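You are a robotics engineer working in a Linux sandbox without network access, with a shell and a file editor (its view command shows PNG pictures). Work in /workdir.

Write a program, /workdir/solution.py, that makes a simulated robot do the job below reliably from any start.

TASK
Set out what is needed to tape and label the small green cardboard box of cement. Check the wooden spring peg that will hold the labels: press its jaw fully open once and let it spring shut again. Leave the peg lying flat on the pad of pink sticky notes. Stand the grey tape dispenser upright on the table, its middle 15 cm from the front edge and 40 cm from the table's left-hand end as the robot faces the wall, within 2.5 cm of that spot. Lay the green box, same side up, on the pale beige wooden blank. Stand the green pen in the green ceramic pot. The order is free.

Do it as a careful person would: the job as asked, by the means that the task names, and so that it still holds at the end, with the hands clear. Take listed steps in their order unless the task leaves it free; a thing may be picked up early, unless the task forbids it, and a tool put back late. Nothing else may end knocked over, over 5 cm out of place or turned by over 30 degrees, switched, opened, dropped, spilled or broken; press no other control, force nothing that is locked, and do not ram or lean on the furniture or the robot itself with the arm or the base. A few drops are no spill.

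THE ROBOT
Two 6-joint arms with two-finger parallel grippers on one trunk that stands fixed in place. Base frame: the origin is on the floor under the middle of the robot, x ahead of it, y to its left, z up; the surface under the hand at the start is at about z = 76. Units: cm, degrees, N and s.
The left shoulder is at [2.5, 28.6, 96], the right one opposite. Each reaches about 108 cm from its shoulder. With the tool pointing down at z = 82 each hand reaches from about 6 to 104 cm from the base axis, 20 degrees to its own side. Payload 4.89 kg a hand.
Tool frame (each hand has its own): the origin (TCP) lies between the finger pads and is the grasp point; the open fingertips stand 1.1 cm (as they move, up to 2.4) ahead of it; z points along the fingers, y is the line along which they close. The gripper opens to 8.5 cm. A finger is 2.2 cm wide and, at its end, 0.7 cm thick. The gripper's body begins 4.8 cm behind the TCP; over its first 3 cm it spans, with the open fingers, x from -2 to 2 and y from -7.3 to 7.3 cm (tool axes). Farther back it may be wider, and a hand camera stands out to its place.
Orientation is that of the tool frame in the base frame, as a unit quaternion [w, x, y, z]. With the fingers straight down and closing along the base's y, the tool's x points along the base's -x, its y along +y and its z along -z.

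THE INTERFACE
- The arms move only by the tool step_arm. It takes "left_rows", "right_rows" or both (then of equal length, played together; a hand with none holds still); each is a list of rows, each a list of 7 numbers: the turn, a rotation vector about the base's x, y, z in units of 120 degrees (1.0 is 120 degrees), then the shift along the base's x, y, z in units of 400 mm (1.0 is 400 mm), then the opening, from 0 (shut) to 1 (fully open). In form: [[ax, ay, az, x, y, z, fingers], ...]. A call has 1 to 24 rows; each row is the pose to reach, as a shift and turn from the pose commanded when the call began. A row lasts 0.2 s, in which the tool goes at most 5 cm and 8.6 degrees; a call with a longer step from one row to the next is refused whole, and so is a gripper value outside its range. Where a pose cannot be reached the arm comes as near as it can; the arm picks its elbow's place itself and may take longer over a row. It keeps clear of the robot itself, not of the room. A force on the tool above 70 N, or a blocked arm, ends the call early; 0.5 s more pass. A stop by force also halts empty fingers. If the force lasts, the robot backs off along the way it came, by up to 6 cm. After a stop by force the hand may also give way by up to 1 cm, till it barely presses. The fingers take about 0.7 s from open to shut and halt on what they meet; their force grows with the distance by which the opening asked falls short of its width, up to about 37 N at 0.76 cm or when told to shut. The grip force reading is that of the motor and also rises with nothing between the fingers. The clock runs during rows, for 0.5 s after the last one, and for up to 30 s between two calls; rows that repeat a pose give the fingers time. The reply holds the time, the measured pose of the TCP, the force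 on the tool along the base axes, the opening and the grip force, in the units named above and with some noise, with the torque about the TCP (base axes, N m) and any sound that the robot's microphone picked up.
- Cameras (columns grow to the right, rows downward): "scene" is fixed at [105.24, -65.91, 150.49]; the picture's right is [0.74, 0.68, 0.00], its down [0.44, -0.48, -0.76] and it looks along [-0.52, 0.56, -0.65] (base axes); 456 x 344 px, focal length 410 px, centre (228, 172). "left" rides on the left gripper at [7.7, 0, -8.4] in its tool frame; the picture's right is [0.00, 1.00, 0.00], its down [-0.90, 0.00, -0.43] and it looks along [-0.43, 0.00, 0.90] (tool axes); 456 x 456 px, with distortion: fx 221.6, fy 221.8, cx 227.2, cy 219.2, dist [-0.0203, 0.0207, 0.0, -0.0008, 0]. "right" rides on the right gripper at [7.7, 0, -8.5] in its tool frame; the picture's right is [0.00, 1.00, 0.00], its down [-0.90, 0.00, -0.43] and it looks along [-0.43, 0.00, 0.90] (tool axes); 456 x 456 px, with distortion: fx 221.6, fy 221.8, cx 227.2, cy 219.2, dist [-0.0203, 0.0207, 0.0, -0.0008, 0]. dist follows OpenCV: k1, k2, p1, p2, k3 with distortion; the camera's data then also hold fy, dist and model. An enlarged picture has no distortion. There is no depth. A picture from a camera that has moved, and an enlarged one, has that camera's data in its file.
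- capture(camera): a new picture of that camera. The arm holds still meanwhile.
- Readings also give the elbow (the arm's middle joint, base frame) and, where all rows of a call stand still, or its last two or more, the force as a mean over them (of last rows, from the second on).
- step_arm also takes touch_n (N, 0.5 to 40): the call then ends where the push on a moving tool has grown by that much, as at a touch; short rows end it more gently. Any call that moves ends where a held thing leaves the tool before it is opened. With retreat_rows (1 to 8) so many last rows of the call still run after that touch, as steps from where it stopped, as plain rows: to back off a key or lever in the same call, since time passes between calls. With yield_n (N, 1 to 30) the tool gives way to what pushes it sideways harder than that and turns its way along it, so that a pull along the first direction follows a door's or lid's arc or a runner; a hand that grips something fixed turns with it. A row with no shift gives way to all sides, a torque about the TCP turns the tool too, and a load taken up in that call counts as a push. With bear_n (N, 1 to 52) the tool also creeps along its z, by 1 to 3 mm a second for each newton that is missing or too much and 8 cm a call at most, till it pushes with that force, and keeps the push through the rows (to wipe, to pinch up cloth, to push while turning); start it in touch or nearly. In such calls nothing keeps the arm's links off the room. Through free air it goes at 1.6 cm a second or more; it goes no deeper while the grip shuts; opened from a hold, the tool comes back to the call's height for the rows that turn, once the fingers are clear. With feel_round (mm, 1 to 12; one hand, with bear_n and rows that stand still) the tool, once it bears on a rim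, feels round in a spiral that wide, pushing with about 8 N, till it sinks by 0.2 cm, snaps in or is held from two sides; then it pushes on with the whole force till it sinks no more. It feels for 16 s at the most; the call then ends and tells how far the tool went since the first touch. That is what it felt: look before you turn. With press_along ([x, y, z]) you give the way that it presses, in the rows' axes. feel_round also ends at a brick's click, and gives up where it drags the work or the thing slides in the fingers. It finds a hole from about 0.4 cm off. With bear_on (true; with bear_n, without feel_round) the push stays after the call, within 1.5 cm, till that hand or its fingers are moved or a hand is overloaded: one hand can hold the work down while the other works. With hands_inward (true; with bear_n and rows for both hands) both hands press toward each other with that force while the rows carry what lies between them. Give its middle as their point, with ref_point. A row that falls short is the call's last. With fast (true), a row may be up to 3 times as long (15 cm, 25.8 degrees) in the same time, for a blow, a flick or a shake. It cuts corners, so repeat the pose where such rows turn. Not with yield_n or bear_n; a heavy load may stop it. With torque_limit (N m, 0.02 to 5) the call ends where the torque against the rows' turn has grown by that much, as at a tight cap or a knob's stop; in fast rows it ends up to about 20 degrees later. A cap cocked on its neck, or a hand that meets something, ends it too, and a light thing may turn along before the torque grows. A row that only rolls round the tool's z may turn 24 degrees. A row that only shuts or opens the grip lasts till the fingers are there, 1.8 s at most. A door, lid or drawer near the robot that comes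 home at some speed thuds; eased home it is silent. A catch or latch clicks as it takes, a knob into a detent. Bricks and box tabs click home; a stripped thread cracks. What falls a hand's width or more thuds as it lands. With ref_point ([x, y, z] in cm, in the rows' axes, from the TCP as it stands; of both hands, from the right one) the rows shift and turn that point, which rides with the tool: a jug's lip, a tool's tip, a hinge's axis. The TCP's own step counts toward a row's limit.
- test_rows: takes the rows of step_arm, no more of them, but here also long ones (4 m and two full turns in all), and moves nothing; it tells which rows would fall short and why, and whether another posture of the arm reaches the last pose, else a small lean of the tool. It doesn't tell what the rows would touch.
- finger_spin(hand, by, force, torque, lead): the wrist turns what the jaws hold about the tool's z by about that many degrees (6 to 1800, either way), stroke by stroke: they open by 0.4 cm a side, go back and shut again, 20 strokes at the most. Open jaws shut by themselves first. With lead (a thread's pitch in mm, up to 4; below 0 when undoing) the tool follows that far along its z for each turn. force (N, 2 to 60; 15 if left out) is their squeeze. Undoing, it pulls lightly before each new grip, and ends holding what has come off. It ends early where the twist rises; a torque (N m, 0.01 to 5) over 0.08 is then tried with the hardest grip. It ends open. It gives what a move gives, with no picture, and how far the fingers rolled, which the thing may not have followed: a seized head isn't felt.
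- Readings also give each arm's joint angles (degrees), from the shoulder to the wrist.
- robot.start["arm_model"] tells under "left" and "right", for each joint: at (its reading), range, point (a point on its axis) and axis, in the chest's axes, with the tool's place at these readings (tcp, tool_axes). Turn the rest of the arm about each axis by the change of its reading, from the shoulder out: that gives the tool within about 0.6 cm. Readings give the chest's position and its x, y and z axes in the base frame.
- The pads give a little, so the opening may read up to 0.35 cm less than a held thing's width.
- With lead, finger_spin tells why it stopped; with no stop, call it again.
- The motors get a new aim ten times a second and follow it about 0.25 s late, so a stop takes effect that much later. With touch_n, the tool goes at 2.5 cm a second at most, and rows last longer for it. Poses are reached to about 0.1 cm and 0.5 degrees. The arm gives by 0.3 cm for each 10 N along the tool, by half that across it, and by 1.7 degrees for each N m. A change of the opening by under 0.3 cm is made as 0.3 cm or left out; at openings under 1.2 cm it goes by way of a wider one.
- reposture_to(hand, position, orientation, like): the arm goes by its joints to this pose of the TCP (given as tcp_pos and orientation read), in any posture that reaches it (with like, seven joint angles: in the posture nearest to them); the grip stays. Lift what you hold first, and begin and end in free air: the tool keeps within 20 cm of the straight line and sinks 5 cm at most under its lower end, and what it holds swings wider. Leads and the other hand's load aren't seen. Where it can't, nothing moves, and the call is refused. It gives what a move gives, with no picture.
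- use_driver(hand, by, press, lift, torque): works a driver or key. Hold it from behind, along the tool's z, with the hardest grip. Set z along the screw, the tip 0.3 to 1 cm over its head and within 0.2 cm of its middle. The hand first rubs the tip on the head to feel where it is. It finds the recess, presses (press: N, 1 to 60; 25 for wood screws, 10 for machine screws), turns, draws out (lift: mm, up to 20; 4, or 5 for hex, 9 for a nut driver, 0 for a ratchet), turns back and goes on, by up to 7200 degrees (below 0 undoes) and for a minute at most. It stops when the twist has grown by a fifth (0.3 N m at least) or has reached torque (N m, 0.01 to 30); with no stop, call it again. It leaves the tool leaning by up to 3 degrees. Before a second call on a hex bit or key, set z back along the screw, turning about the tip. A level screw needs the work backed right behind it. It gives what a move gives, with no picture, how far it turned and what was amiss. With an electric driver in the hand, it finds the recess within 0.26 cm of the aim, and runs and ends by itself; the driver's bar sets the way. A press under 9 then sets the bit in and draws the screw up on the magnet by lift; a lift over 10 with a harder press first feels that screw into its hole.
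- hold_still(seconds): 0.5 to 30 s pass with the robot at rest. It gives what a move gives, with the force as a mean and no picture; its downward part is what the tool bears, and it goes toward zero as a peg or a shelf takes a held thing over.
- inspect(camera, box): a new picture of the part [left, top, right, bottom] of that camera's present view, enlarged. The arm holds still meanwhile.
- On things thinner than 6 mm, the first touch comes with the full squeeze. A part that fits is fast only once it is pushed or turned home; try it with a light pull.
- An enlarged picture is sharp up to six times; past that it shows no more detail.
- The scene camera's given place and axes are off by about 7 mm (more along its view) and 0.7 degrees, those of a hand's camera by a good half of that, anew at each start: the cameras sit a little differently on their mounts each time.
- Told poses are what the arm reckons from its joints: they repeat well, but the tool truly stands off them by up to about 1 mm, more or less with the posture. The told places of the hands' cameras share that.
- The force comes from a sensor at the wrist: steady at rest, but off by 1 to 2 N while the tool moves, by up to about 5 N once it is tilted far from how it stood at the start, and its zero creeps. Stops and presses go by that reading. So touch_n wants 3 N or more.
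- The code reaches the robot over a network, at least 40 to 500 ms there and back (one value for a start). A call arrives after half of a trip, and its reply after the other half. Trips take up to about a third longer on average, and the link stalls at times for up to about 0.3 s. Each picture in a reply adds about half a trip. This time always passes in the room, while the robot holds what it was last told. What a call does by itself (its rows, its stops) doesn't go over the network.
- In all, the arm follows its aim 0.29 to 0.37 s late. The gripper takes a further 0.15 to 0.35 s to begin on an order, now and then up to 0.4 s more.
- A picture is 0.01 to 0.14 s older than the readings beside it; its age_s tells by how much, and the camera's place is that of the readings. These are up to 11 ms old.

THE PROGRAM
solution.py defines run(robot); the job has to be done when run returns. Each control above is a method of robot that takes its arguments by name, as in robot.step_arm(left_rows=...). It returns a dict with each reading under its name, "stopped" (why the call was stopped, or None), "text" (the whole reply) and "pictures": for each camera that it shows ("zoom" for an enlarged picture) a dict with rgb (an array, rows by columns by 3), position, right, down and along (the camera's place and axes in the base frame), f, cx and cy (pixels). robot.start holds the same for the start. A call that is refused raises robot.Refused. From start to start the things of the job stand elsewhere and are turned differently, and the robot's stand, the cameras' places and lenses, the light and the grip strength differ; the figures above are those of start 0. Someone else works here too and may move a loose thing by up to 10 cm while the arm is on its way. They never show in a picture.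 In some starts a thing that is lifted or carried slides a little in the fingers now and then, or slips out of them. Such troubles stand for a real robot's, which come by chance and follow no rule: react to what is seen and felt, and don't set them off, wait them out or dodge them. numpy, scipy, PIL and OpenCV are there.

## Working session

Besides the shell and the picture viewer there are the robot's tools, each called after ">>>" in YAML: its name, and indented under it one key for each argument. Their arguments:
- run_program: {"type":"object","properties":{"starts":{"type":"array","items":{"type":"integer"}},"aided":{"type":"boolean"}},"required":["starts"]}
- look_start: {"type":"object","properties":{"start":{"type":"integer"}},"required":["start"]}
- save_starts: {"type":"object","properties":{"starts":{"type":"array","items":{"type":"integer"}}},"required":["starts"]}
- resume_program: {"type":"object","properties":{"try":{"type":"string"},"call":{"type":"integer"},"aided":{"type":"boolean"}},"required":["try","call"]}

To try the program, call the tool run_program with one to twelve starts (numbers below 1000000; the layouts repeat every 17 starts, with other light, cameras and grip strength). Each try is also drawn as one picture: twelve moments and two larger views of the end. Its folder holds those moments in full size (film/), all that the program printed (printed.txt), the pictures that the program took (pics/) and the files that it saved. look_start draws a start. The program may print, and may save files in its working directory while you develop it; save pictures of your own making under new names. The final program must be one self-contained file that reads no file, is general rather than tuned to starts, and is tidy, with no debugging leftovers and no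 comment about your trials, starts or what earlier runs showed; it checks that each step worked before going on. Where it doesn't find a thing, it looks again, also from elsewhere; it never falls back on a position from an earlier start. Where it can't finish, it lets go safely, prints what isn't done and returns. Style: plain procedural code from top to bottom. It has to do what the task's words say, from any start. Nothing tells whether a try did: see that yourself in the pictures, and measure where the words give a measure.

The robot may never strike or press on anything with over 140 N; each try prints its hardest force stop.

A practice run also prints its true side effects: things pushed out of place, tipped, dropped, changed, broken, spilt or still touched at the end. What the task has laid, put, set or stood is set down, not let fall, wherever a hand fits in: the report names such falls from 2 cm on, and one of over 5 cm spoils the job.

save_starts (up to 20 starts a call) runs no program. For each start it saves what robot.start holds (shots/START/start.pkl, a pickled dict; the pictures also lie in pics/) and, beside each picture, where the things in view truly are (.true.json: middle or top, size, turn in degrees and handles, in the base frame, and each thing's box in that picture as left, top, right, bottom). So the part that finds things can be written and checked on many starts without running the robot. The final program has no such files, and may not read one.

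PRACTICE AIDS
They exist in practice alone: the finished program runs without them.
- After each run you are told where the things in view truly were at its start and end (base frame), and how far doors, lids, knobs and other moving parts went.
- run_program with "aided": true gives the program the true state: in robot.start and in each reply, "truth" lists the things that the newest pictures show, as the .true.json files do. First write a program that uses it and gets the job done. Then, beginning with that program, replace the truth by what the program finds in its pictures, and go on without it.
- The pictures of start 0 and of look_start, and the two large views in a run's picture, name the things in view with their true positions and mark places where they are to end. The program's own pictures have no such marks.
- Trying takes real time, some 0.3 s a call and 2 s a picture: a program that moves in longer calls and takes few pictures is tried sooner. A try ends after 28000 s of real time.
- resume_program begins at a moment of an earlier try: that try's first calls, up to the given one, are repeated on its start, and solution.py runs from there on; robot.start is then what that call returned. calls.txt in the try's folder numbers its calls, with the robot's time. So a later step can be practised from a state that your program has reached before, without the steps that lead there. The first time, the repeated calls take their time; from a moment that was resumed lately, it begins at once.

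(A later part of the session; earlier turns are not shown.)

>>> run_program:
  starts: [117,118,119,120,121,122,123,124,125,126,133,150]

```text
start 117: the program ran to its end; ended at 198 s after 122 calls; force stops 0; side effects: none; picture: runs/019_start117/film.png
truly, at the start (base frame, cm): peg jaw middle [52.9, -24.3, 76.9], turned to -0.0 degrees (shut 0.0, open 14.0); spring peg middle [53.4, -24.7, 76.3], turned 144.0 degrees; sticky notes middle [35.3, -27.6, 76.5], turned -160.0 degrees; tape dispenser middle [39.4, -11.3, 79.6], turned -90.0 degrees; table front top [43.0, -20.0, 76.0], turned -90.0 degrees; pen middle [46.8, 1.2, 76.5], turned 169.0 degrees; stick pot middle [67.8, 2.5, 79.7], turned 2.0 degrees; cement box middle [69.6, -5.9, 78.3], turned -158.0 degrees; wood blank middle [58.2, 13.2, 76.3], turned -98.0 degrees; epoxy resin bottle cap middle [83.1, -29.8, 87.1], turned -88.0 degrees; epoxy resin bottle middle [83.1, -29.8, 81.8], turned -88.0 degrees; spoon brooch middle [72.7, -21.8, 77.0], turned -90.0 degrees; paper sheet middle [73.0, -20.2, 76.0], its own corners [[59.1, -2.5, 76.0], [59.1, -38.0, 76.0], [87.0, -38.0, 76.0], [87.0, -2.5, 76.0]], 100% lying open; crystal cluster middle [72.4, -14.0, 76.5], turned -90.0 degrees; wood blank middle [60.0, 26.0, 76.3], turned -94.0 degrees; craft glue tube cap middle [82.4, -17.3, 78.2], turned -87.0 degrees
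truly, at the end (base frame, cm): peg jaw middle [34.8, -27.2, 77.9], turned to -0.0 degrees (shut 0.0, open 14.0); spring peg middle [35.3, -27.6, 77.3], turned 140.0 degrees; sticky notes middle [35.3, -27.6, 76.5], turned -160.0 degrees; tape dispenser middle [45.1, 18.9, 79.6], turned -91.0 degrees; table front top [43.0, -20.0, 76.0], turned -90.0 degrees; pen middle [69.0, 2.4, 82.3], turned 178.0 degrees; stick pot middle [67.7, 2.5, 79.7], turned 3.0 degrees; cement box middle [58.0, 13.4, 78.9], turned -98.0 degrees; wood blank middle [58.2, 13.2, 76.3], turned -98.0 degrees; epoxy resin bottle cap middle [83.1, -29.8, 87.1], turned -88.0 degrees; epoxy resin bottle middle [83.1, -29.8, 81.8], turned -88.0 degrees; spoon brooch middle [72.7, -21.8, 77.0], turned -90.0 degrees; paper sheet middle [73.0, -20.2, 76.0], its own corners [[59.1, -2.5, 76.0], [59.1, -38.0, 76.0], [87.0, -38.0, 76.0], [87.0, -2.5, 76.0]], 100% lying open; crystal cluster middle [72.4, -14.0, 76.5], turned -90.0 degrees; wood blank middle [60.0, 26.0, 76.3], turned -94.0 degrees; craft glue tube cap middle [82.4, -17.3, 78.2], turned -87.0 degrees
truly, parts that move: peg jaw turns from 0 (shut) to 14 (open) degrees: -0 at the start, -0 to 14 on the way, -0 at the end; cement box flap turns from 0 (shut) to 150 (open) degrees: -0 at the start, -0 to -0 on the way, -0 at the end; dial turns from 0 (shut) to 355 (open) degrees: 0 at the start, 0 to 0 on the way, 0 at the end

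start 118: the program ran to its end; ended at 220 s after 133 calls; force stops 0; side effects: none; picture: runs/019_start118/film.png
truly, at the start (base frame, cm): peg jaw middle [54.2, -14.9, 76.9], turned to -0.0 degrees (shut 0.0, open 14.0); spring peg middle [54.1, -15.5, 76.3], turned 83.0 degrees; sticky notes middle [44.3, -18.9, 76.5], turned 179.0 degrees; tape dispenser middle [44.3, 8.1, 79.6], turned -90.0 degrees; table front top [43.0, -10.0, 76.0], turned -90.0 degrees; pen middle [50.8, 13.9, 76.5], turned 94.0 degrees; stick pot middle [67.4, 15.4, 79.7], turned 92.0 degrees; cement box middle [62.2, 6.2, 78.3], turned 25.0 degrees; wood blank middle [60.0, 25.0, 76.3], turned -87.0 degrees; wood blank middle [60.0, 36.0, 76.3], turned -94.0 degrees; sponge middle [70.0, 27.0, 77.6]; epoxy resin bottle cap middle [83.1, -19.8, 87.1], turned -88.0 degrees; glue brush middle [78.5, 33.0, 76.5], turned -82.0 degrees; cement box flap middle [57.4, 4.0, 77.1], turned to -0.0 degrees (shut 0.0, open 150.0); spoon brooch middle [72.7, -11.8, 77.0], turned -90.0 degrees; polishing cloth middle [66.0, 59.0, 76.1], its own corners [[58.2, 65.3, 76.1], [59.6, 51.5, 76.1], [73.4, 53.1, 76.1], [71.8, 66.8, 76.1]], 96% lying open
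truly, at the end (base frame, cm): peg jaw middle [44.6, -18.2, 77.9], turned to -0.0 degrees (shut 0.0, open 14.0); spring peg middle [44.4, -18.8, 77.3], turned 74.0 degrees; sticky notes middle [44.3, -18.9, 76.5], turned 179.0 degrees; tape dispenser middle [44.9, 29.7, 79.6], turned -90.0 degrees; table front top [43.0, -10.0, 76.0], turned -90.0 degrees; pen middle [68.5, 14.8, 82.3], turned 138.0 degrees; stick pot middle [67.4, 15.5, 79.7], turned 91.0 degrees; cement box middle [60.0, 24.9, 78.9], turned 93.0 degrees; wood blank middle [60.0, 25.0, 76.3], turned -87.0 degrees; wood blank middle [60.0, 36.0, 76.3], turned -94.0 degrees; cement box flap middle [60.3, 19.6, 77.7], turned to -0.0 degrees (shut 0.0, open 150.0); sponge middle [70.0, 27.0, 77.6]; epoxy resin bottle cap middle [83.1, -19.8, 87.1], turned -88.0 degrees; glue brush middle [78.5, 33.0, 76.5], turned -82.0 degrees; spoon brooch middle [72.7, -11.8, 77.0], turned -90.0 degrees; polishing cloth middle [66.0, 59.0, 76.1], its own corners [[58.2, 65.3, 76.1], [59.6, 51.5, 76.1], [73.4, 53.1, 76.1], [71.8, 66.8, 76.1]], 96% lying open
truly, parts that move: peg jaw turns from 0 (shut) to 14 (open) degrees: -0 at the start, -0 to 14 on the way, -0 at the end; cement box flap turns from 0 (shut) to 150 (open) degrees: -0 at the start, -0 to -0 on the way, -0 at the end

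start 119: the program ran to its end; ended at 181 s after 118 calls; force stops 0; side effects: none; picture: runs/019_start119/film.png
truly, at the start (base frame, cm): peg jaw middle [57.6, -28.2, 76.9], turned to -0.0 degrees (shut 0.0, open 14.0); sticky notes middle [60.1, -37.8, 76.5], turned -157.0 degrees; tape dispenser middle [53.1, -6.4, 79.6], turned -90.0 degrees; table front top [53.0, -20.0, 76.0], turned -90.0 degrees; pen middle [60.6, 6.1, 76.5], turned -18.0 degrees; stick pot middle [74.0, 4.0, 79.7], turned -90.0 degrees; cement box middle [86.6, -2.6, 78.3], turned -162.0 degrees; wood blank middle [70.0, 15.0, 76.3], turned -87.0 degrees; wood blank middle [70.0, 26.0, 76.3], turned -94.0 degrees; sponge middle [80.0, 17.0, 77.6]; glue brush middle [88.5, 23.0, 76.5], turned -82.0 degrees; epoxy resin bottle cap middle [93.1, -29.8, 87.1], turned -88.0 degrees; spoon brooch middle [82.7, -21.8, 77.0], turned -90.0 degrees; paper sheet middle [83.0, -20.2, 76.0], its own corners [[69.1, -2.5, 76.0], [69.1, -38.0, 76.0], [97.0, -38.0, 76.0], [97.0, -2.5, 76.0]], 100% lying open; crystal cluster middle [82.4, -14.0, 76.5], turned -90.0 degrees; epoxy resin bottle middle [93.1, -29.8, 81.8], turned -88.0 degrees
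truly, at the end (base frame, cm): peg jaw middle [60.8, -38.2, 77.9], turned to -0.0 degrees (shut 0.0, open 14.0); spring peg middle [60.4, -37.8, 77.3], turned -50.0 degrees; sticky notes middle [60.1, -37.8, 76.5], turned -157.0 degrees; tape dispenser middle [55.3, 20.2, 79.6], turned -90.0 degrees; table front top [53.0, -20.0, 76.0], turned -90.0 degrees; pen middle [75.4, 3.7, 82.4], turned -23.0 degrees; stick pot middle [74.0, 4.0, 79.7], turned -91.0 degrees; cement box middle [70.0, 14.8, 78.9], turned -84.0 degrees; wood blank middle [70.0, 15.0, 76.3], turned -87.0 degrees; wood blank middle [70.0, 26.0, 76.3], turned -94.0 degrees; sponge middle [80.0, 17.0, 77.6]; glue brush middle [88.5, 23.0, 76.5], turned -82.0 degrees; epoxy resin bottle cap middle [93.1, -29.8, 87.1], turned -88.0 degrees; spoon brooch middle [82.7, -21.8, 77.0], turned -90.0 degrees; paper sheet middle [83.0, -20.2, 76.0], its own corners [[69.1, -2.5, 76.0], [69.1, -38.0, 76.0], [97.0, -38.0, 76.0], [97.0, -2.5, 76.0]], 100% lying open; crystal cluster middle [82.4, -14.0, 76.5], turned -90.0 degrees
truly, parts that move: peg jaw turns from 0 (shut) to 14 (open) degrees: -0 at the start, -0 to 14 on the way, -0 at the end; cement box flap turns from 0 (shut) to 150 (open) degrees: -0 at the start, -0 to -0 on the way, -0 at the end

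start 120: the program ran to its end; ended at 235 s after 133 calls; force stops 0; side effects: none; picture: runs/019_start120/film.png
truly, at the start (base frame, cm): peg jaw middle [48.8, -17.4, 76.9], turned to -0.0 degrees (shut 0.0, open 14.0); sticky notes middle [36.2, -4.8, 76.5], turned 57.0 degrees; tape dispenser middle [47.2, -1.2, 79.6], turned -90.0 degrees; table front top [43.0, -20.0, 76.0], turned -90.0 degrees; pen middle [54.3, 3.5, 76.5], turned -100.0 degrees; stick pot middle [61.8, 6.5, 79.7], turned -174.0 degrees; cement box middle [77.0, -7.2, 78.3], turned 7.0 degrees; wood blank middle [61.3, 36.3, 76.3], turned -14.0 degrees; wood blank middle [60.0, 26.0, 76.3], turned -94.0 degrees; epoxy resin bottle cap middle [83.1, -29.8, 87.1], turned -88.0 degrees; crystal cluster middle [72.4, -14.0, 76.5], turned -90.0 degrees; spoon brooch middle [72.7, -21.8, 77.0], turned -90.0 degrees; cement box flap middle [71.8, -7.9, 77.2], turned to -0.0 degrees (shut 0.0, open 150.0); paper sheet middle [73.0, -20.2, 76.0], its own corners [[59.1, -2.5, 76.0], [59.1, -38.0, 76.0], [87.0, -38.0, 76.0], [87.0, -2.5, 76.0]], 100% lying open; sponge middle [70.0, 17.0, 77.6]; craft glue tube cap middle [82.4, -17.3, 78.2], turned -86.0 degrees
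truly, at the end (base frame, cm): peg jaw middle [36.6, -4.1, 77.9], turned to -0.0 degrees (shut 0.0, open 14.0); spring peg middle [36.2, -4.5, 77.3], turned 42.0 degrees; sticky notes middle [36.2, -4.8, 76.5], turned 57.0 degrees; tape dispenser middle [44.5, 20.2, 79.6], turned -90.0 degrees; table front top [43.0, -20.0, 76.0], turned -90.0 degrees; pen middle [62.2, 5.1, 82.3], turned -79.0 degrees; stick pot middle [61.8, 6.6, 79.7], turned -174.0 degrees; cement box middle [61.3, 36.1, 78.9], turned -15.0 degrees; wood blank middle [61.3, 36.3, 76.3], turned -14.0 degrees; wood blank middle [60.0, 26.0, 76.3], turned -94.0 degrees; epoxy resin bottle cap middle [83.2, -29.8, 87.1], turned -88.0 degrees; crystal cluster middle [72.4, -14.0, 76.5], turned -90.0 degrees; spoon brooch middle [72.7, -21.8, 77.0], turned -90.0 degrees; paper sheet middle [73.0, -20.2, 76.0], its own corners [[59.1, -2.5, 76.0], [59.1, -38.0, 76.0], [87.0, -38.0, 76.0], [87.0, -2.5, 76.0]], 100% lying open; sponge middle [70.0, 17.0, 77.6]; craft glue tube cap middle [82.4, -17.3, 78.2], turned -86.0 degrees
truly, parts that move: peg jaw turns from 0 (shut) to 14 (open) degrees: -0 at the start, -0 to 14 on the way, -0 at the end; cement box flap turns from 0 (shut) to 150 (open) degrees: -0 at the start, -0 to -0 on the way, -0 at the end
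pen: it slipped out of the fingers

start 121: the program ran to its end; ended at 194 s after 122 calls; force stops 0; side effects: none; picture: runs/019_start121/film.png
truly, at the start (base frame, cm): peg jaw middle [64.5, -29.8, 76.9], turned to -0.0 degrees (shut 0.0, open 14.0); spring peg middle [63.9, -30.1, 76.3], turned 25.0 degrees; sticky notes middle [50.5, -14.3, 76.5], turned -128.0 degrees; tape dispenser middle [55.9, 10.8, 79.6], turned -90.0 degrees; table front top [53.0, -5.0, 76.0], turned -90.0 degrees; pen middle [62.0, 22.0, 76.5], turned -90.0 degrees; stick pot middle [81.7, 17.8, 79.7], turned -175.0 degrees; cement box middle [85.6, 8.6, 78.4], turned 23.0 degrees; wood blank middle [81.3, 41.8, 76.3], turned 1.0 degrees; wood blank middle [70.0, 41.0, 76.3], turned -94.0 degrees; polishing cloth middle [76.0, 64.0, 76.1], its own corners [[68.2, 70.3, 76.1], [69.6, 56.5, 76.1], [83.4, 58.1, 76.1], [81.8, 71.8, 76.1]], 96% lying open; sponge middle [80.0, 32.0, 77.6]; brooch base middle [70.0, -35.5, 76.1], turned -90.0 degrees; epoxy resin bottle cap middle [93.2, -14.8, 87.1], turned -88.0 degrees; glue brush middle [88.5, 38.0, 76.5], turned -82.0 degrees; spoon brooch middle [82.7, -6.8, 77.0], turned -90.0 degrees
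truly, at the end (base frame, cm): peg jaw middle [51.4, -14.2, 77.9], turned to -0.0 degrees (shut 0.0, open 14.0); spring peg middle [50.8, -14.4, 77.3], turned 22.0 degrees; sticky notes middle [50.5, -14.3, 76.5], turned -128.0 degrees; tape dispenser middle [55.4, 34.6, 79.6], turned -90.0 degrees; table front top [53.0, -5.0, 76.0], turned -90.0 degrees; pen middle [81.4, 16.5, 82.3], turned -83.0 degrees; stick pot middle [81.4, 18.0, 79.7], turned -174.0 degrees; cement box middle [81.6, 41.5, 78.9], turned 164.0 degrees; wood blank middle [81.3, 41.8, 76.3], turned 1.0 degrees; wood blank middle [70.0, 41.0, 76.3], turned -94.0 degrees; polishing cloth middle [76.0, 64.0, 76.1], its own corners [[68.2, 70.3, 76.1], [69.6, 56.5, 76.1], [83.4, 58.1, 76.1], [81.8, 71.8, 76.1]], 96% lying open; sponge middle [80.0, 32.0, 77.6]; brooch base middle [70.0, -35.5, 76.1], turned -90.0 degrees; epoxy resin bottle cap middle [93.2, -14.8, 87.1], turned -88.0 degrees; glue brush middle [88.5, 38.0, 76.5], turned -82.0 degrees; spoon brooch middle [82.7, -6.8, 77.0], turned -90.0 degrees
truly, parts that move: peg jaw turns from 0 (shut) to 14 (open) degrees: -0 at the start, -0 to 14 on the way, -0 at the end; cement box flap turns from 0 (shut) to 150 (open) degrees: -0 at the start, -0 to -0 on the way, -0 at the end; dial turns from 0 (shut) to 355 (open) degrees: 0 at the start, 0 to 0 on the way, 0 at the end

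start 122: the program ran to its end; ended at 185 s after 125 calls; force stops 0; side effects: none; picture: runs/019_start122/film.png
truly, at the start (base frame, cm): peg jaw middle [68.8, -5.6, 76.9], turned to -0.0 degrees (shut 0.0, open 14.0); spring peg middle [68.4, -6.1, 76.3], turned 49.0 degrees; sticky notes middle [50.8, -38.2, 76.5], turned 167.0 degrees; tape dispenser middle [56.8, 7.3, 79.6], turned -90.0 degrees; table front top [58.0, -10.0, 76.0], turned -90.0 degrees; pen middle [62.4, 18.2, 76.5], turned 169.0 degrees; stick pot middle [76.2, 14.0, 79.7], turned -99.0 degrees; cement box middle [87.3, 5.3, 78.3], turned -107.0 degrees; wood blank middle [75.0, 25.0, 76.3], turned -87.0 degrees; wood blank middle [75.0, 36.0, 76.3], turned -94.0 degrees; sponge middle [85.0, 27.0, 77.6]
truly, at the end (base frame, cm): peg jaw middle [51.4, -37.5, 77.9], turned to -0.0 degrees (shut 0.0, open 14.0); spring peg middle [50.9, -38.0, 77.3], turned 48.0 degrees; sticky notes middle [50.8, -38.2, 76.5], turned 167.0 degrees; tape dispenser middle [60.1, 30.1, 79.6], turned -90.0 degrees; table front top [58.0, -10.0, 76.0], turned -90.0 degrees; pen middle [77.6, 14.2, 82.2], turned 179.0 degrees; stick pot middle [76.2, 14.0, 79.7], turned -98.0 degrees; cement box middle [75.1, 25.1, 78.9], turned -87.0 degrees; wood blank middle [75.0, 25.0, 76.3], turned -87.0 degrees; cement box flap middle [74.9, 30.3, 77.7], turned to -0.0 degrees (shut 0.0, open 150.0); wood blank middle [75.0, 36.0, 76.3], turned -94.0 degrees; sponge middle [85.0, 27.0, 77.6]
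truly, parts that move: peg jaw turns from 0 (shut) to 14 (open) degrees: -0 at the start, -0 to 14 on the way, -0 at the end; cement box flap turns from 0 (shut) to 150 (open) degrees: -0 at the start, -0 to -0 on the way, -0 at the end

start 123: the program ran to its end; ended at 202 s after 120 calls; force stops 0; side effects: none; picture: runs/019_start123/film.png
truly, at the start (base frame, cm): peg jaw middle [64.0, -38.2, 76.9], turned to -0.0 degrees (shut 0.0, open 14.0); spring peg middle [63.9, -37.6, 76.3], turned -82.0 degrees; sticky notes middle [47.7, -30.9, 76.5], turned -153.0 degrees; tape dispenser middle [54.3, -11.5, 79.6], turned -90.0 degrees; table front top [53.0, -20.0, 76.0], turned -90.0 degrees; pen middle [59.3, 4.2, 76.5], turned -92.0 degrees; stick pot middle [68.0, 2.9, 79.7], turned 87.0 degrees; cement box middle [87.2, -2.8, 78.3], turned -56.0 degrees; wood blank middle [70.0, 15.0, 76.3], turned -87.0 degrees; brooch base middle [70.0, -50.5, 76.1], turned -90.0 degrees; cabochon middle [80.1, -51.2, 76.8], turned -162.0 degrees; epoxy resin bottle cap middle [93.1, -29.8, 87.1], turned -88.0 degrees; brooch base middle [70.3, -58.5, 76.1], turned -77.0 degrees; metal leaf middle [79.8, -56.5, 76.7], turned 66.0 degrees; metal leaf middle [85.2, -52.0, 76.7], turned 143.0 degrees; wood blank middle [70.0, 26.0, 76.3], turned -94.0 degrees
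truly, at the end (base frame, cm): peg jaw middle [48.0, -31.6, 77.9], turned to -0.0 degrees (shut 0.0, open 14.0); spring peg middle [47.9, -31.0, 77.3], turned -79.0 degrees; sticky notes middle [47.7, -30.9, 76.5], turned -153.0 degrees; tape dispenser middle [54.9, 20.3, 79.6], turned -90.0 degrees; table front top [53.0, -20.0, 76.0], turned -90.0 degrees; pen middle [68.0, 4.2, 82.3], turned -94.0 degrees; stick pot middle [68.0, 2.9, 79.7], turned 86.0 degrees; cement box middle [70.1, 15.1, 78.9], turned -87.0 degrees; wood blank middle [70.0, 15.0, 76.3], turned -87.0 degrees; brooch base middle [70.0, -50.5, 76.1], turned -90.0 degrees; cabochon middle [80.1, -51.2, 76.8], turned -162.0 degrees; epoxy resin bottle cap middle [93.1, -29.8, 87.1], turned -88.0 degrees; brooch base middle [70.3, -58.5, 76.1], turned -77.0 degrees; cement box flap middle [69.8, 20.4, 77.7], turned to -0.0 degrees (shut 0.0, open 150.0); metal leaf middle [79.8, -56.5, 76.7], turned 66.0 degrees; metal leaf middle [85.2, -52.0, 76.7], turned 143.0 degrees
truly, parts that move: peg jaw turns from 0 (shut) to 14 (open) degrees: -0 at the start, -0 to 14 on the way, -0 at the end; cement box flap turns from 0 (shut) to 150 (open) degrees: -0 at the start, -0 to -0 on the way, -0 at the end

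start 124: the program ran to its end; ended at 219 s after 131 calls; force stops 0; side effects: none; picture: runs/019_start124/film.png
truly, at the start (base frame, cm): peg jaw middle [51.5, -45.1, 76.9], turned to -0.0 degrees (shut 0.0, open 14.0); spring peg middle [52.1, -44.9, 76.3], turned -165.0 degrees; sticky notes middle [38.9, -0.1, 76.5], turned 39.0 degrees; tape dispenser middle [53.1, -6.6, 79.6], turned -90.0 degrees; table front top [48.0, -15.0, 76.0], turned -90.0 degrees; pen middle [59.6, 8.7, 76.5], turned 179.0 degrees; stick pot middle [72.5, 7.9, 79.7], turned 165.0 degrees; cement box middle [84.6, 0.3, 78.3], turned 87.0 degrees; wood blank middle [65.0, 20.0, 76.3], turned -87.0 degrees; wood blank middle [65.0, 31.0, 76.3], turned -94.0 degrees; sponge middle [75.0, 22.0, 77.6]; glue brush middle [83.5, 28.0, 76.5], turned -82.0 degrees; epoxy resin bottle cap middle [88.1, -24.8, 87.1], turned -88.0 degrees; spoon brooch middle [77.7, -16.8, 77.0], turned -90.0 degrees
truly, at the end (base frame, cm): peg jaw middle [38.4, -0.5, 77.9], turned to -0.0 degrees (shut 0.0, open 14.0); spring peg middle [39.0, -0.2, 77.3], turned -155.0 degrees; sticky notes middle [38.9, -0.1, 76.5], turned 39.0 degrees; tape dispenser middle [50.2, 24.7, 79.6], turned -96.0 degrees; table front top [48.0, -15.0, 76.0], turned -90.0 degrees; pen middle [71.2, 7.3, 82.3], turned -143.0 degrees; stick pot middle [72.6, 7.9, 79.7], turned 165.0 degrees; cement box middle [64.7, 19.9, 78.9], turned 94.0 degrees; wood blank middle [65.0, 20.0, 76.3], turned -87.0 degrees; cement box flap middle [65.1, 14.7, 77.7], turned to -0.0 degrees (shut 0.0, open 150.0); wood blank middle [65.0, 31.0, 76.3], turned -94.0 degrees; sponge middle [75.0, 22.0, 77.6];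 glue brush middle [83.5, 28.0, 76.5], turned -82.0 degrees; epoxy resin bottle cap middle [88.1, -24.8, 87.1], turned -88.0 degrees; spoon brooch middle [77.7, -16.8, 77.0], turned -90.0 degrees
truly, parts that move: peg jaw turns from 0 (shut) to 14 (open) degrees: -0 at the start, -0 to 14 on the way, -0 at the end; cement box flap turns from 0 (shut) to 150 (open) degrees: -0 at the start, -0 to -0 on the way, -0 at the end

start 125: the program ran to its end; ended at 160 s after 118 calls; force stops 0; side effects: none; picture: runs/019_start125/film.png
truly, at the start (base frame, cm): peg jaw middle [64.2, -21.1, 76.9], turned to -0.0 degrees (shut 0.0, open 14.0); spring peg middle [63.7, -20.7, 76.3], turned -37.0 degrees; sticky notes middle [63.7, -31.2, 76.5], turned -161.0 degrees; tape dispenser middle [56.4, 4.9, 79.6], turned -90.0 degrees; table front top [53.0, -10.0, 76.0], turned -90.0 degrees; pen middle [62.0, 17.0, 76.5], turned -90.0 degrees; stick pot middle [79.4, 15.5, 79.7], turned 16.0 degrees; cement box middle [86.5, 1.4, 78.3], turned -91.0 degrees; wood blank middle [67.9, 18.7, 76.3], turned 78.0 degrees; wood blank middle [70.0, 36.0, 76.3], turned -94.0 degrees; sponge middle [80.0, 27.0, 77.6]; glue brush middle [88.5, 33.0, 76.5], turned -82.0 degrees; polishing cloth middle [76.0, 59.0, 76.1], its own corners [[68.2, 65.3, 76.1], [69.6, 51.5, 76.1], [83.4, 53.1, 76.1], [81.8, 66.8, 76.1]], 96% lying open; brooch base middle [70.0, -40.5, 76.1], turned -90.0 degrees; spoon brooch middle [82.7, -11.8, 77.0], turned -90.0 degrees
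truly, at the end (base frame, cm): peg jaw middle [64.6, -31.3, 77.9], turned to -0.0 degrees (shut 0.0, open 14.0); spring peg middle [64.0, -31.0, 77.3], turned -27.0 degrees; sticky notes middle [63.7, -31.2, 76.5], turned -162.0 degrees; tape dispenser middle [54.9, 30.1, 79.6], turned -90.0 degrees; table front top [53.0, -10.0, 76.0], turned -90.0 degrees; pen middle [79.5, 16.8, 82.3], turned -96.0 degrees; stick pot middle [79.4, 15.5, 79.7], turned 16.0 degrees; cement box middle [67.6, 18.7, 78.9], turned -102.0 degrees; wood blank middle [67.9, 18.7, 76.3], turned 78.0 degrees; cement box flap middle [68.7, 23.9, 77.7], turned to -0.0 degrees (shut 0.0, open 150.0); wood blank middle [70.0, 36.0, 76.3], turned -94.0 degrees; sponge middle [80.0, 27.0, 77.6]; glue brush middle [88.5, 33.0, 76.5], turned -82.0 degrees; polishing cloth middle [76.0, 59.0, 76.1], its own corners [[68.2, 65.3, 76.1], [69.6, 51.5, 76.1], [83.4, 53.1, 76.1], [81.8, 66.8, 76.1]], 96% lying open; brooch base middle [70.0, -40.5, 76.1], turned -90.0 degrees; spoon brooch middle [82.7, -11.8, 77.0], turned -90.0 degrees
truly, parts that move: peg jaw turns from 0 (shut) to 14 (open) degrees: -0 at the start, -0 to 14 on the way, -0 at the end; cement box flap turns from 0 (shut) to 150 (open) degrees: -0 at the start, -0 to -0 on the way, -0 at the end

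start 126: the program ran to its end; ended at 177 s after 120 calls; force stops 0; side effects: none; picture: runs/019_start126/film.png
truly, at the start (base frame, cm): peg jaw middle [53.7, -38.6, 76.9], turned to -0.0 degrees (shut 0.0, open 14.0); spring peg middle [53.6, -39.2, 76.3], turned 76.0 degrees; sticky notes middle [35.1, -49.2, 76.5], turned 85.0 degrees; tape dispenser middle [46.3, -11.3, 79.6], turned -90.0 degrees; table front top [43.0, -20.0, 76.0], turned -90.0 degrees; pen middle [49.7, 4.5, 76.5], turned 156.0 degrees; stick pot middle [66.4, 3.6, 79.7], turned 92.0 degrees; cement box middle [65.1, -6.3, 78.3], turned -118.0 degrees; wood blank middle [70.2, 29.9, 76.3], turned 115.0 degrees; wood blank middle [60.0, 26.0, 76.3], turned -94.0 degrees; sponge middle [70.0, 17.0, 77.6]; epoxy resin bottle cap middle [83.1, -29.8, 87.1], turned -88.0 degrees; spoon brooch middle [72.7, -21.8, 77.0], turned -90.0 degrees; glue brush middle [78.5, 23.0, 76.5], turned -82.0 degrees; paper sheet middle [73.0, -20.2, 76.0], its own corners [[59.1, -2.5, 76.0], [59.1, -38.0, 76.0], [87.0, -38.0, 76.0], [87.0, -2.5, 76.0]], 100% lying open
truly, at the end (base frame, cm): peg jaw middle [35.1, -48.7, 77.9], turned to -0.0 degrees (shut 0.0, open 14.0); spring peg middle [35.5, -49.1, 77.3], turned 130.0 degrees; sticky notes middle [35.1, -49.2, 76.5], turned 85.0 degrees; tape dispenser middle [44.5, 20.0, 79.6], turned -90.0 degrees; table front top [43.0, -20.0, 76.0], turned -90.0 degrees; pen middle [67.8, 3.6, 82.3], turned 164.0 degrees; stick pot middle [66.4, 3.6, 79.7], turned 92.0 degrees; cement box middle [70.1, 30.1, 78.9], turned -65.0 degrees; wood blank middle [70.2, 29.9, 76.3], turned 115.0 degrees; wood blank middle [60.0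, 26.0, 76.3], turned -94.0 degrees; sponge middle [70.0, 17.0, 77.6]; cement box flap middle [67.9, 34.9, 77.7], turned to -0.0 degrees (shut 0.0, open 150.0); epoxy resin bottle cap middle [83.1, -29.8, 87.1], turned -88.0 degrees; spoon brooch middle [72.7, -21.8, 77.0], turned -90.0 degrees; glue brush middle [78.5, 23.0, 76.5], turned -82.0 degrees; paper sheet middle [73.0, -20.2, 76.0], its own corners [[59.1, -2.5, 76.0], [59.1, -38.0, 76.0], [87.0, -38.0, 76.0], [87.0, -2.5, 76.0]], 100% lying open
truly, parts that move: peg jaw turns from 0 (shut) to 14 (open) degrees: -0 at the start, -0 to 14 on the way, -0 at the end; cement box flap turns from 0 (shut) to 150 (open) degrees: -0 at the start, -0 to -0 on the way, -0 at the end

start 133: the program ran to its end; ended at 189 s after 120 calls; force stops 0; side effects: none; picture: runs/019_start133/film.png
truly, at the start (base frame, cm): peg jaw middle [61.9, -20.6, 76.9], turned to -0.0 degrees (shut 0.0, open 14.0); spring peg middle [61.8, -21.2, 76.3], turned 81.0 degrees; sticky notes middle [57.5, -31.5, 76.5], turned -58.0 degrees; tape dispenser middle [54.8, -4.5, 79.6], turned -90.0 degrees; table front top [48.0, -15.0, 76.0], turned -90.0 degrees; pen middle [57.0, 12.0, 76.5], turned -90.0 degrees; stick pot middle [71.7, 7.3, 79.7], turned -136.0 degrees; cement box middle [81.9, 2.5, 78.3], turned 84.0 degrees; wood blank middle [63.0, 20.7, 76.3], turned 111.0 degrees; wood blank middle [65.0, 31.0, 76.3], turned -94.0 degrees; sponge middle [75.0, 22.0, 77.6]; glue brush middle [83.5, 28.0, 76.5], turned -82.0 degrees; brooch base middle [65.0, -45.5, 76.1], turned -90.0 degrees; epoxy resin bottle cap middle [88.1, -24.8, 87.1], turned -88.0 degrees; spoon brooch middle [77.7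, -16.8, 77.0], turned -90.0 degrees; polishing cloth middle [71.0, 54.0, 76.1], its own corners [[63.2, 60.3, 76.1], [64.6, 46.5, 76.1], [78.4, 48.1, 76.1], [76.8, 61.8, 76.1]], 96% lying open
truly, at the end (base frame, cm): peg jaw middle [57.7, -30.9, 77.9], turned to -0.0 degrees (shut 0.0, open 14.0); spring peg middle [57.5, -31.5, 77.3], turned 76.0 degrees; sticky notes middle [57.5, -31.5, 76.5], turned -58.0 degrees; tape dispenser middle [50.5, 24.9, 79.6], turned -90.0 degrees; table front top [48.0, -15.0, 76.0], turned -90.0 degrees; pen middle [72.3, 6.1, 82.4], turned -73.0 degrees; stick pot middle [71.7, 7.4, 79.7], turned -136.0 degrees; cement box middle [63.1, 20.7, 78.9], turned 110.0 degrees; wood blank middle [63.0, 20.7, 76.3], turned 111.0 degrees; wood blank middle [65.0, 31.0, 76.3], turned -94.0 degrees; cement box flap middle [64.9, 15.8, 77.7], turned to -0.0 degrees (shut 0.0, open 150.0); sponge middle [75.0, 22.0, 77.6]; glue brush middle [83.5, 28.0, 76.5], turned -82.0 degrees; brooch base middle [65.0, -45.5, 76.1], turned -90.0 degrees; spoon brooch middle [77.7, -16.8, 77.0], turned -90.0 degrees; epoxy resin bottle cap middle [88.1, -24.8, 87.1], turned -88.0 degrees
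truly, parts that move: peg jaw turns from 0 (shut) to 14 (open) degrees: -0 at the start, -0 to 14 on the way, -0 at the end; cement box flap turns from 0 (shut) to 150 (open) degrees: -0 at the start, -0 to -0 on the way, -0 at the end

start 150: the program ran to its end; ended at 206 s after 124 calls; force stops 0; side effects: none; picture: runs/019_start150/film.png
truly, at the start (base frame, cm): peg jaw middle [61.9, -20.6, 76.9], turned to -0.0 degrees (shut 0.0, open 14.0); spring peg middle [61.8, -21.2, 76.3], turned 81.0 degrees; sticky notes middle [57.5, -31.5, 76.5], turned -58.0 degrees; tape dispenser middle [54.8, -4.5, 79.6], turned -90.0 degrees; table front top [48.0, -15.0, 76.0], turned -90.0 degrees; pen middle [57.0, 12.0, 76.5], turned -90.0 degrees; stick pot middle [71.7, 7.3, 79.7], turned -136.0 degrees; cement box middle [81.9, 2.5, 78.3], turned 84.0 degrees; wood blank middle [63.0, 20.7, 76.3], turned 111.0 degrees; wood blank middle [65.0, 31.0, 76.3], turned -94.0 degrees; sponge middle [75.0, 22.0, 77.6]; brooch base middle [65.0, -45.5, 76.1], turned -90.0 degrees; glue brush middle [83.5, 28.0, 76.5], turned -82.0 degrees; spoon brooch middle [77.7, -16.8, 77.0], turned -90.0 degrees; epoxy resin bottle cap middle [88.1, -24.8, 87.1], turned -88.0 degrees; paper sheet middle [78.0, -15.2, 76.0], its own corners [[64.1, 2.5, 76.0], [64.1, -33.0, 76.0], [92.0, -33.0, 76.0], [92.0, 2.5, 76.0]], 100% lying open
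truly, at the end (base frame, cm): peg jaw middle [57.8, -30.8, 77.9], turned to -0.0 degrees (shut 0.0, open 14.0); spring peg middle [57.6, -31.4, 77.3], turned 77.0 degrees; sticky notes middle [57.5, -31.5, 76.5], turned -58.0 degrees; tape dispenser middle [50.1, 25.0, 79.6], turned -90.0 degrees; table front top [48.0, -15.0, 76.0], turned -90.0 degrees; pen middle [72.3, 6.1, 82.4], turned -75.0 degrees; stick pot middle [71.6, 7.3, 79.7], turned -136.0 degrees; cement box middle [63.3, 20.7, 78.9], turned 109.0 degrees; wood blank middle [63.0, 20.7, 76.3], turned 111.0 degrees; wood blank middle [65.0, 31.0, 76.3], turned -94.0 degrees; cement box flap middle [65.0, 15.7, 77.7], turned to -0.0 degrees (shut 0.0, open 150.0); sponge middle [75.0, 22.0, 77.6]; brooch base middle [65.0, -45.5, 76.1], turned -90.0 degrees; glue brush middle [83.5, 28.0, 76.5], turned -82.0 degrees; spoon brooch middle [77.7, -16.8, 77.0], turned -90.0 degrees; epoxy resin bottle cap middle [88.1, -24.8, 87.1], turned -88.0 degrees
truly, parts that move: peg jaw turns from 0 (shut) to 14 (open) degrees: -0 at the start, -0 to 14 on the way, -0 at the end; cement box flap turns from 0 (shut) to 150 (open) degrees: -0 at the start, -0 to -0 on the way, -0 at the end
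```

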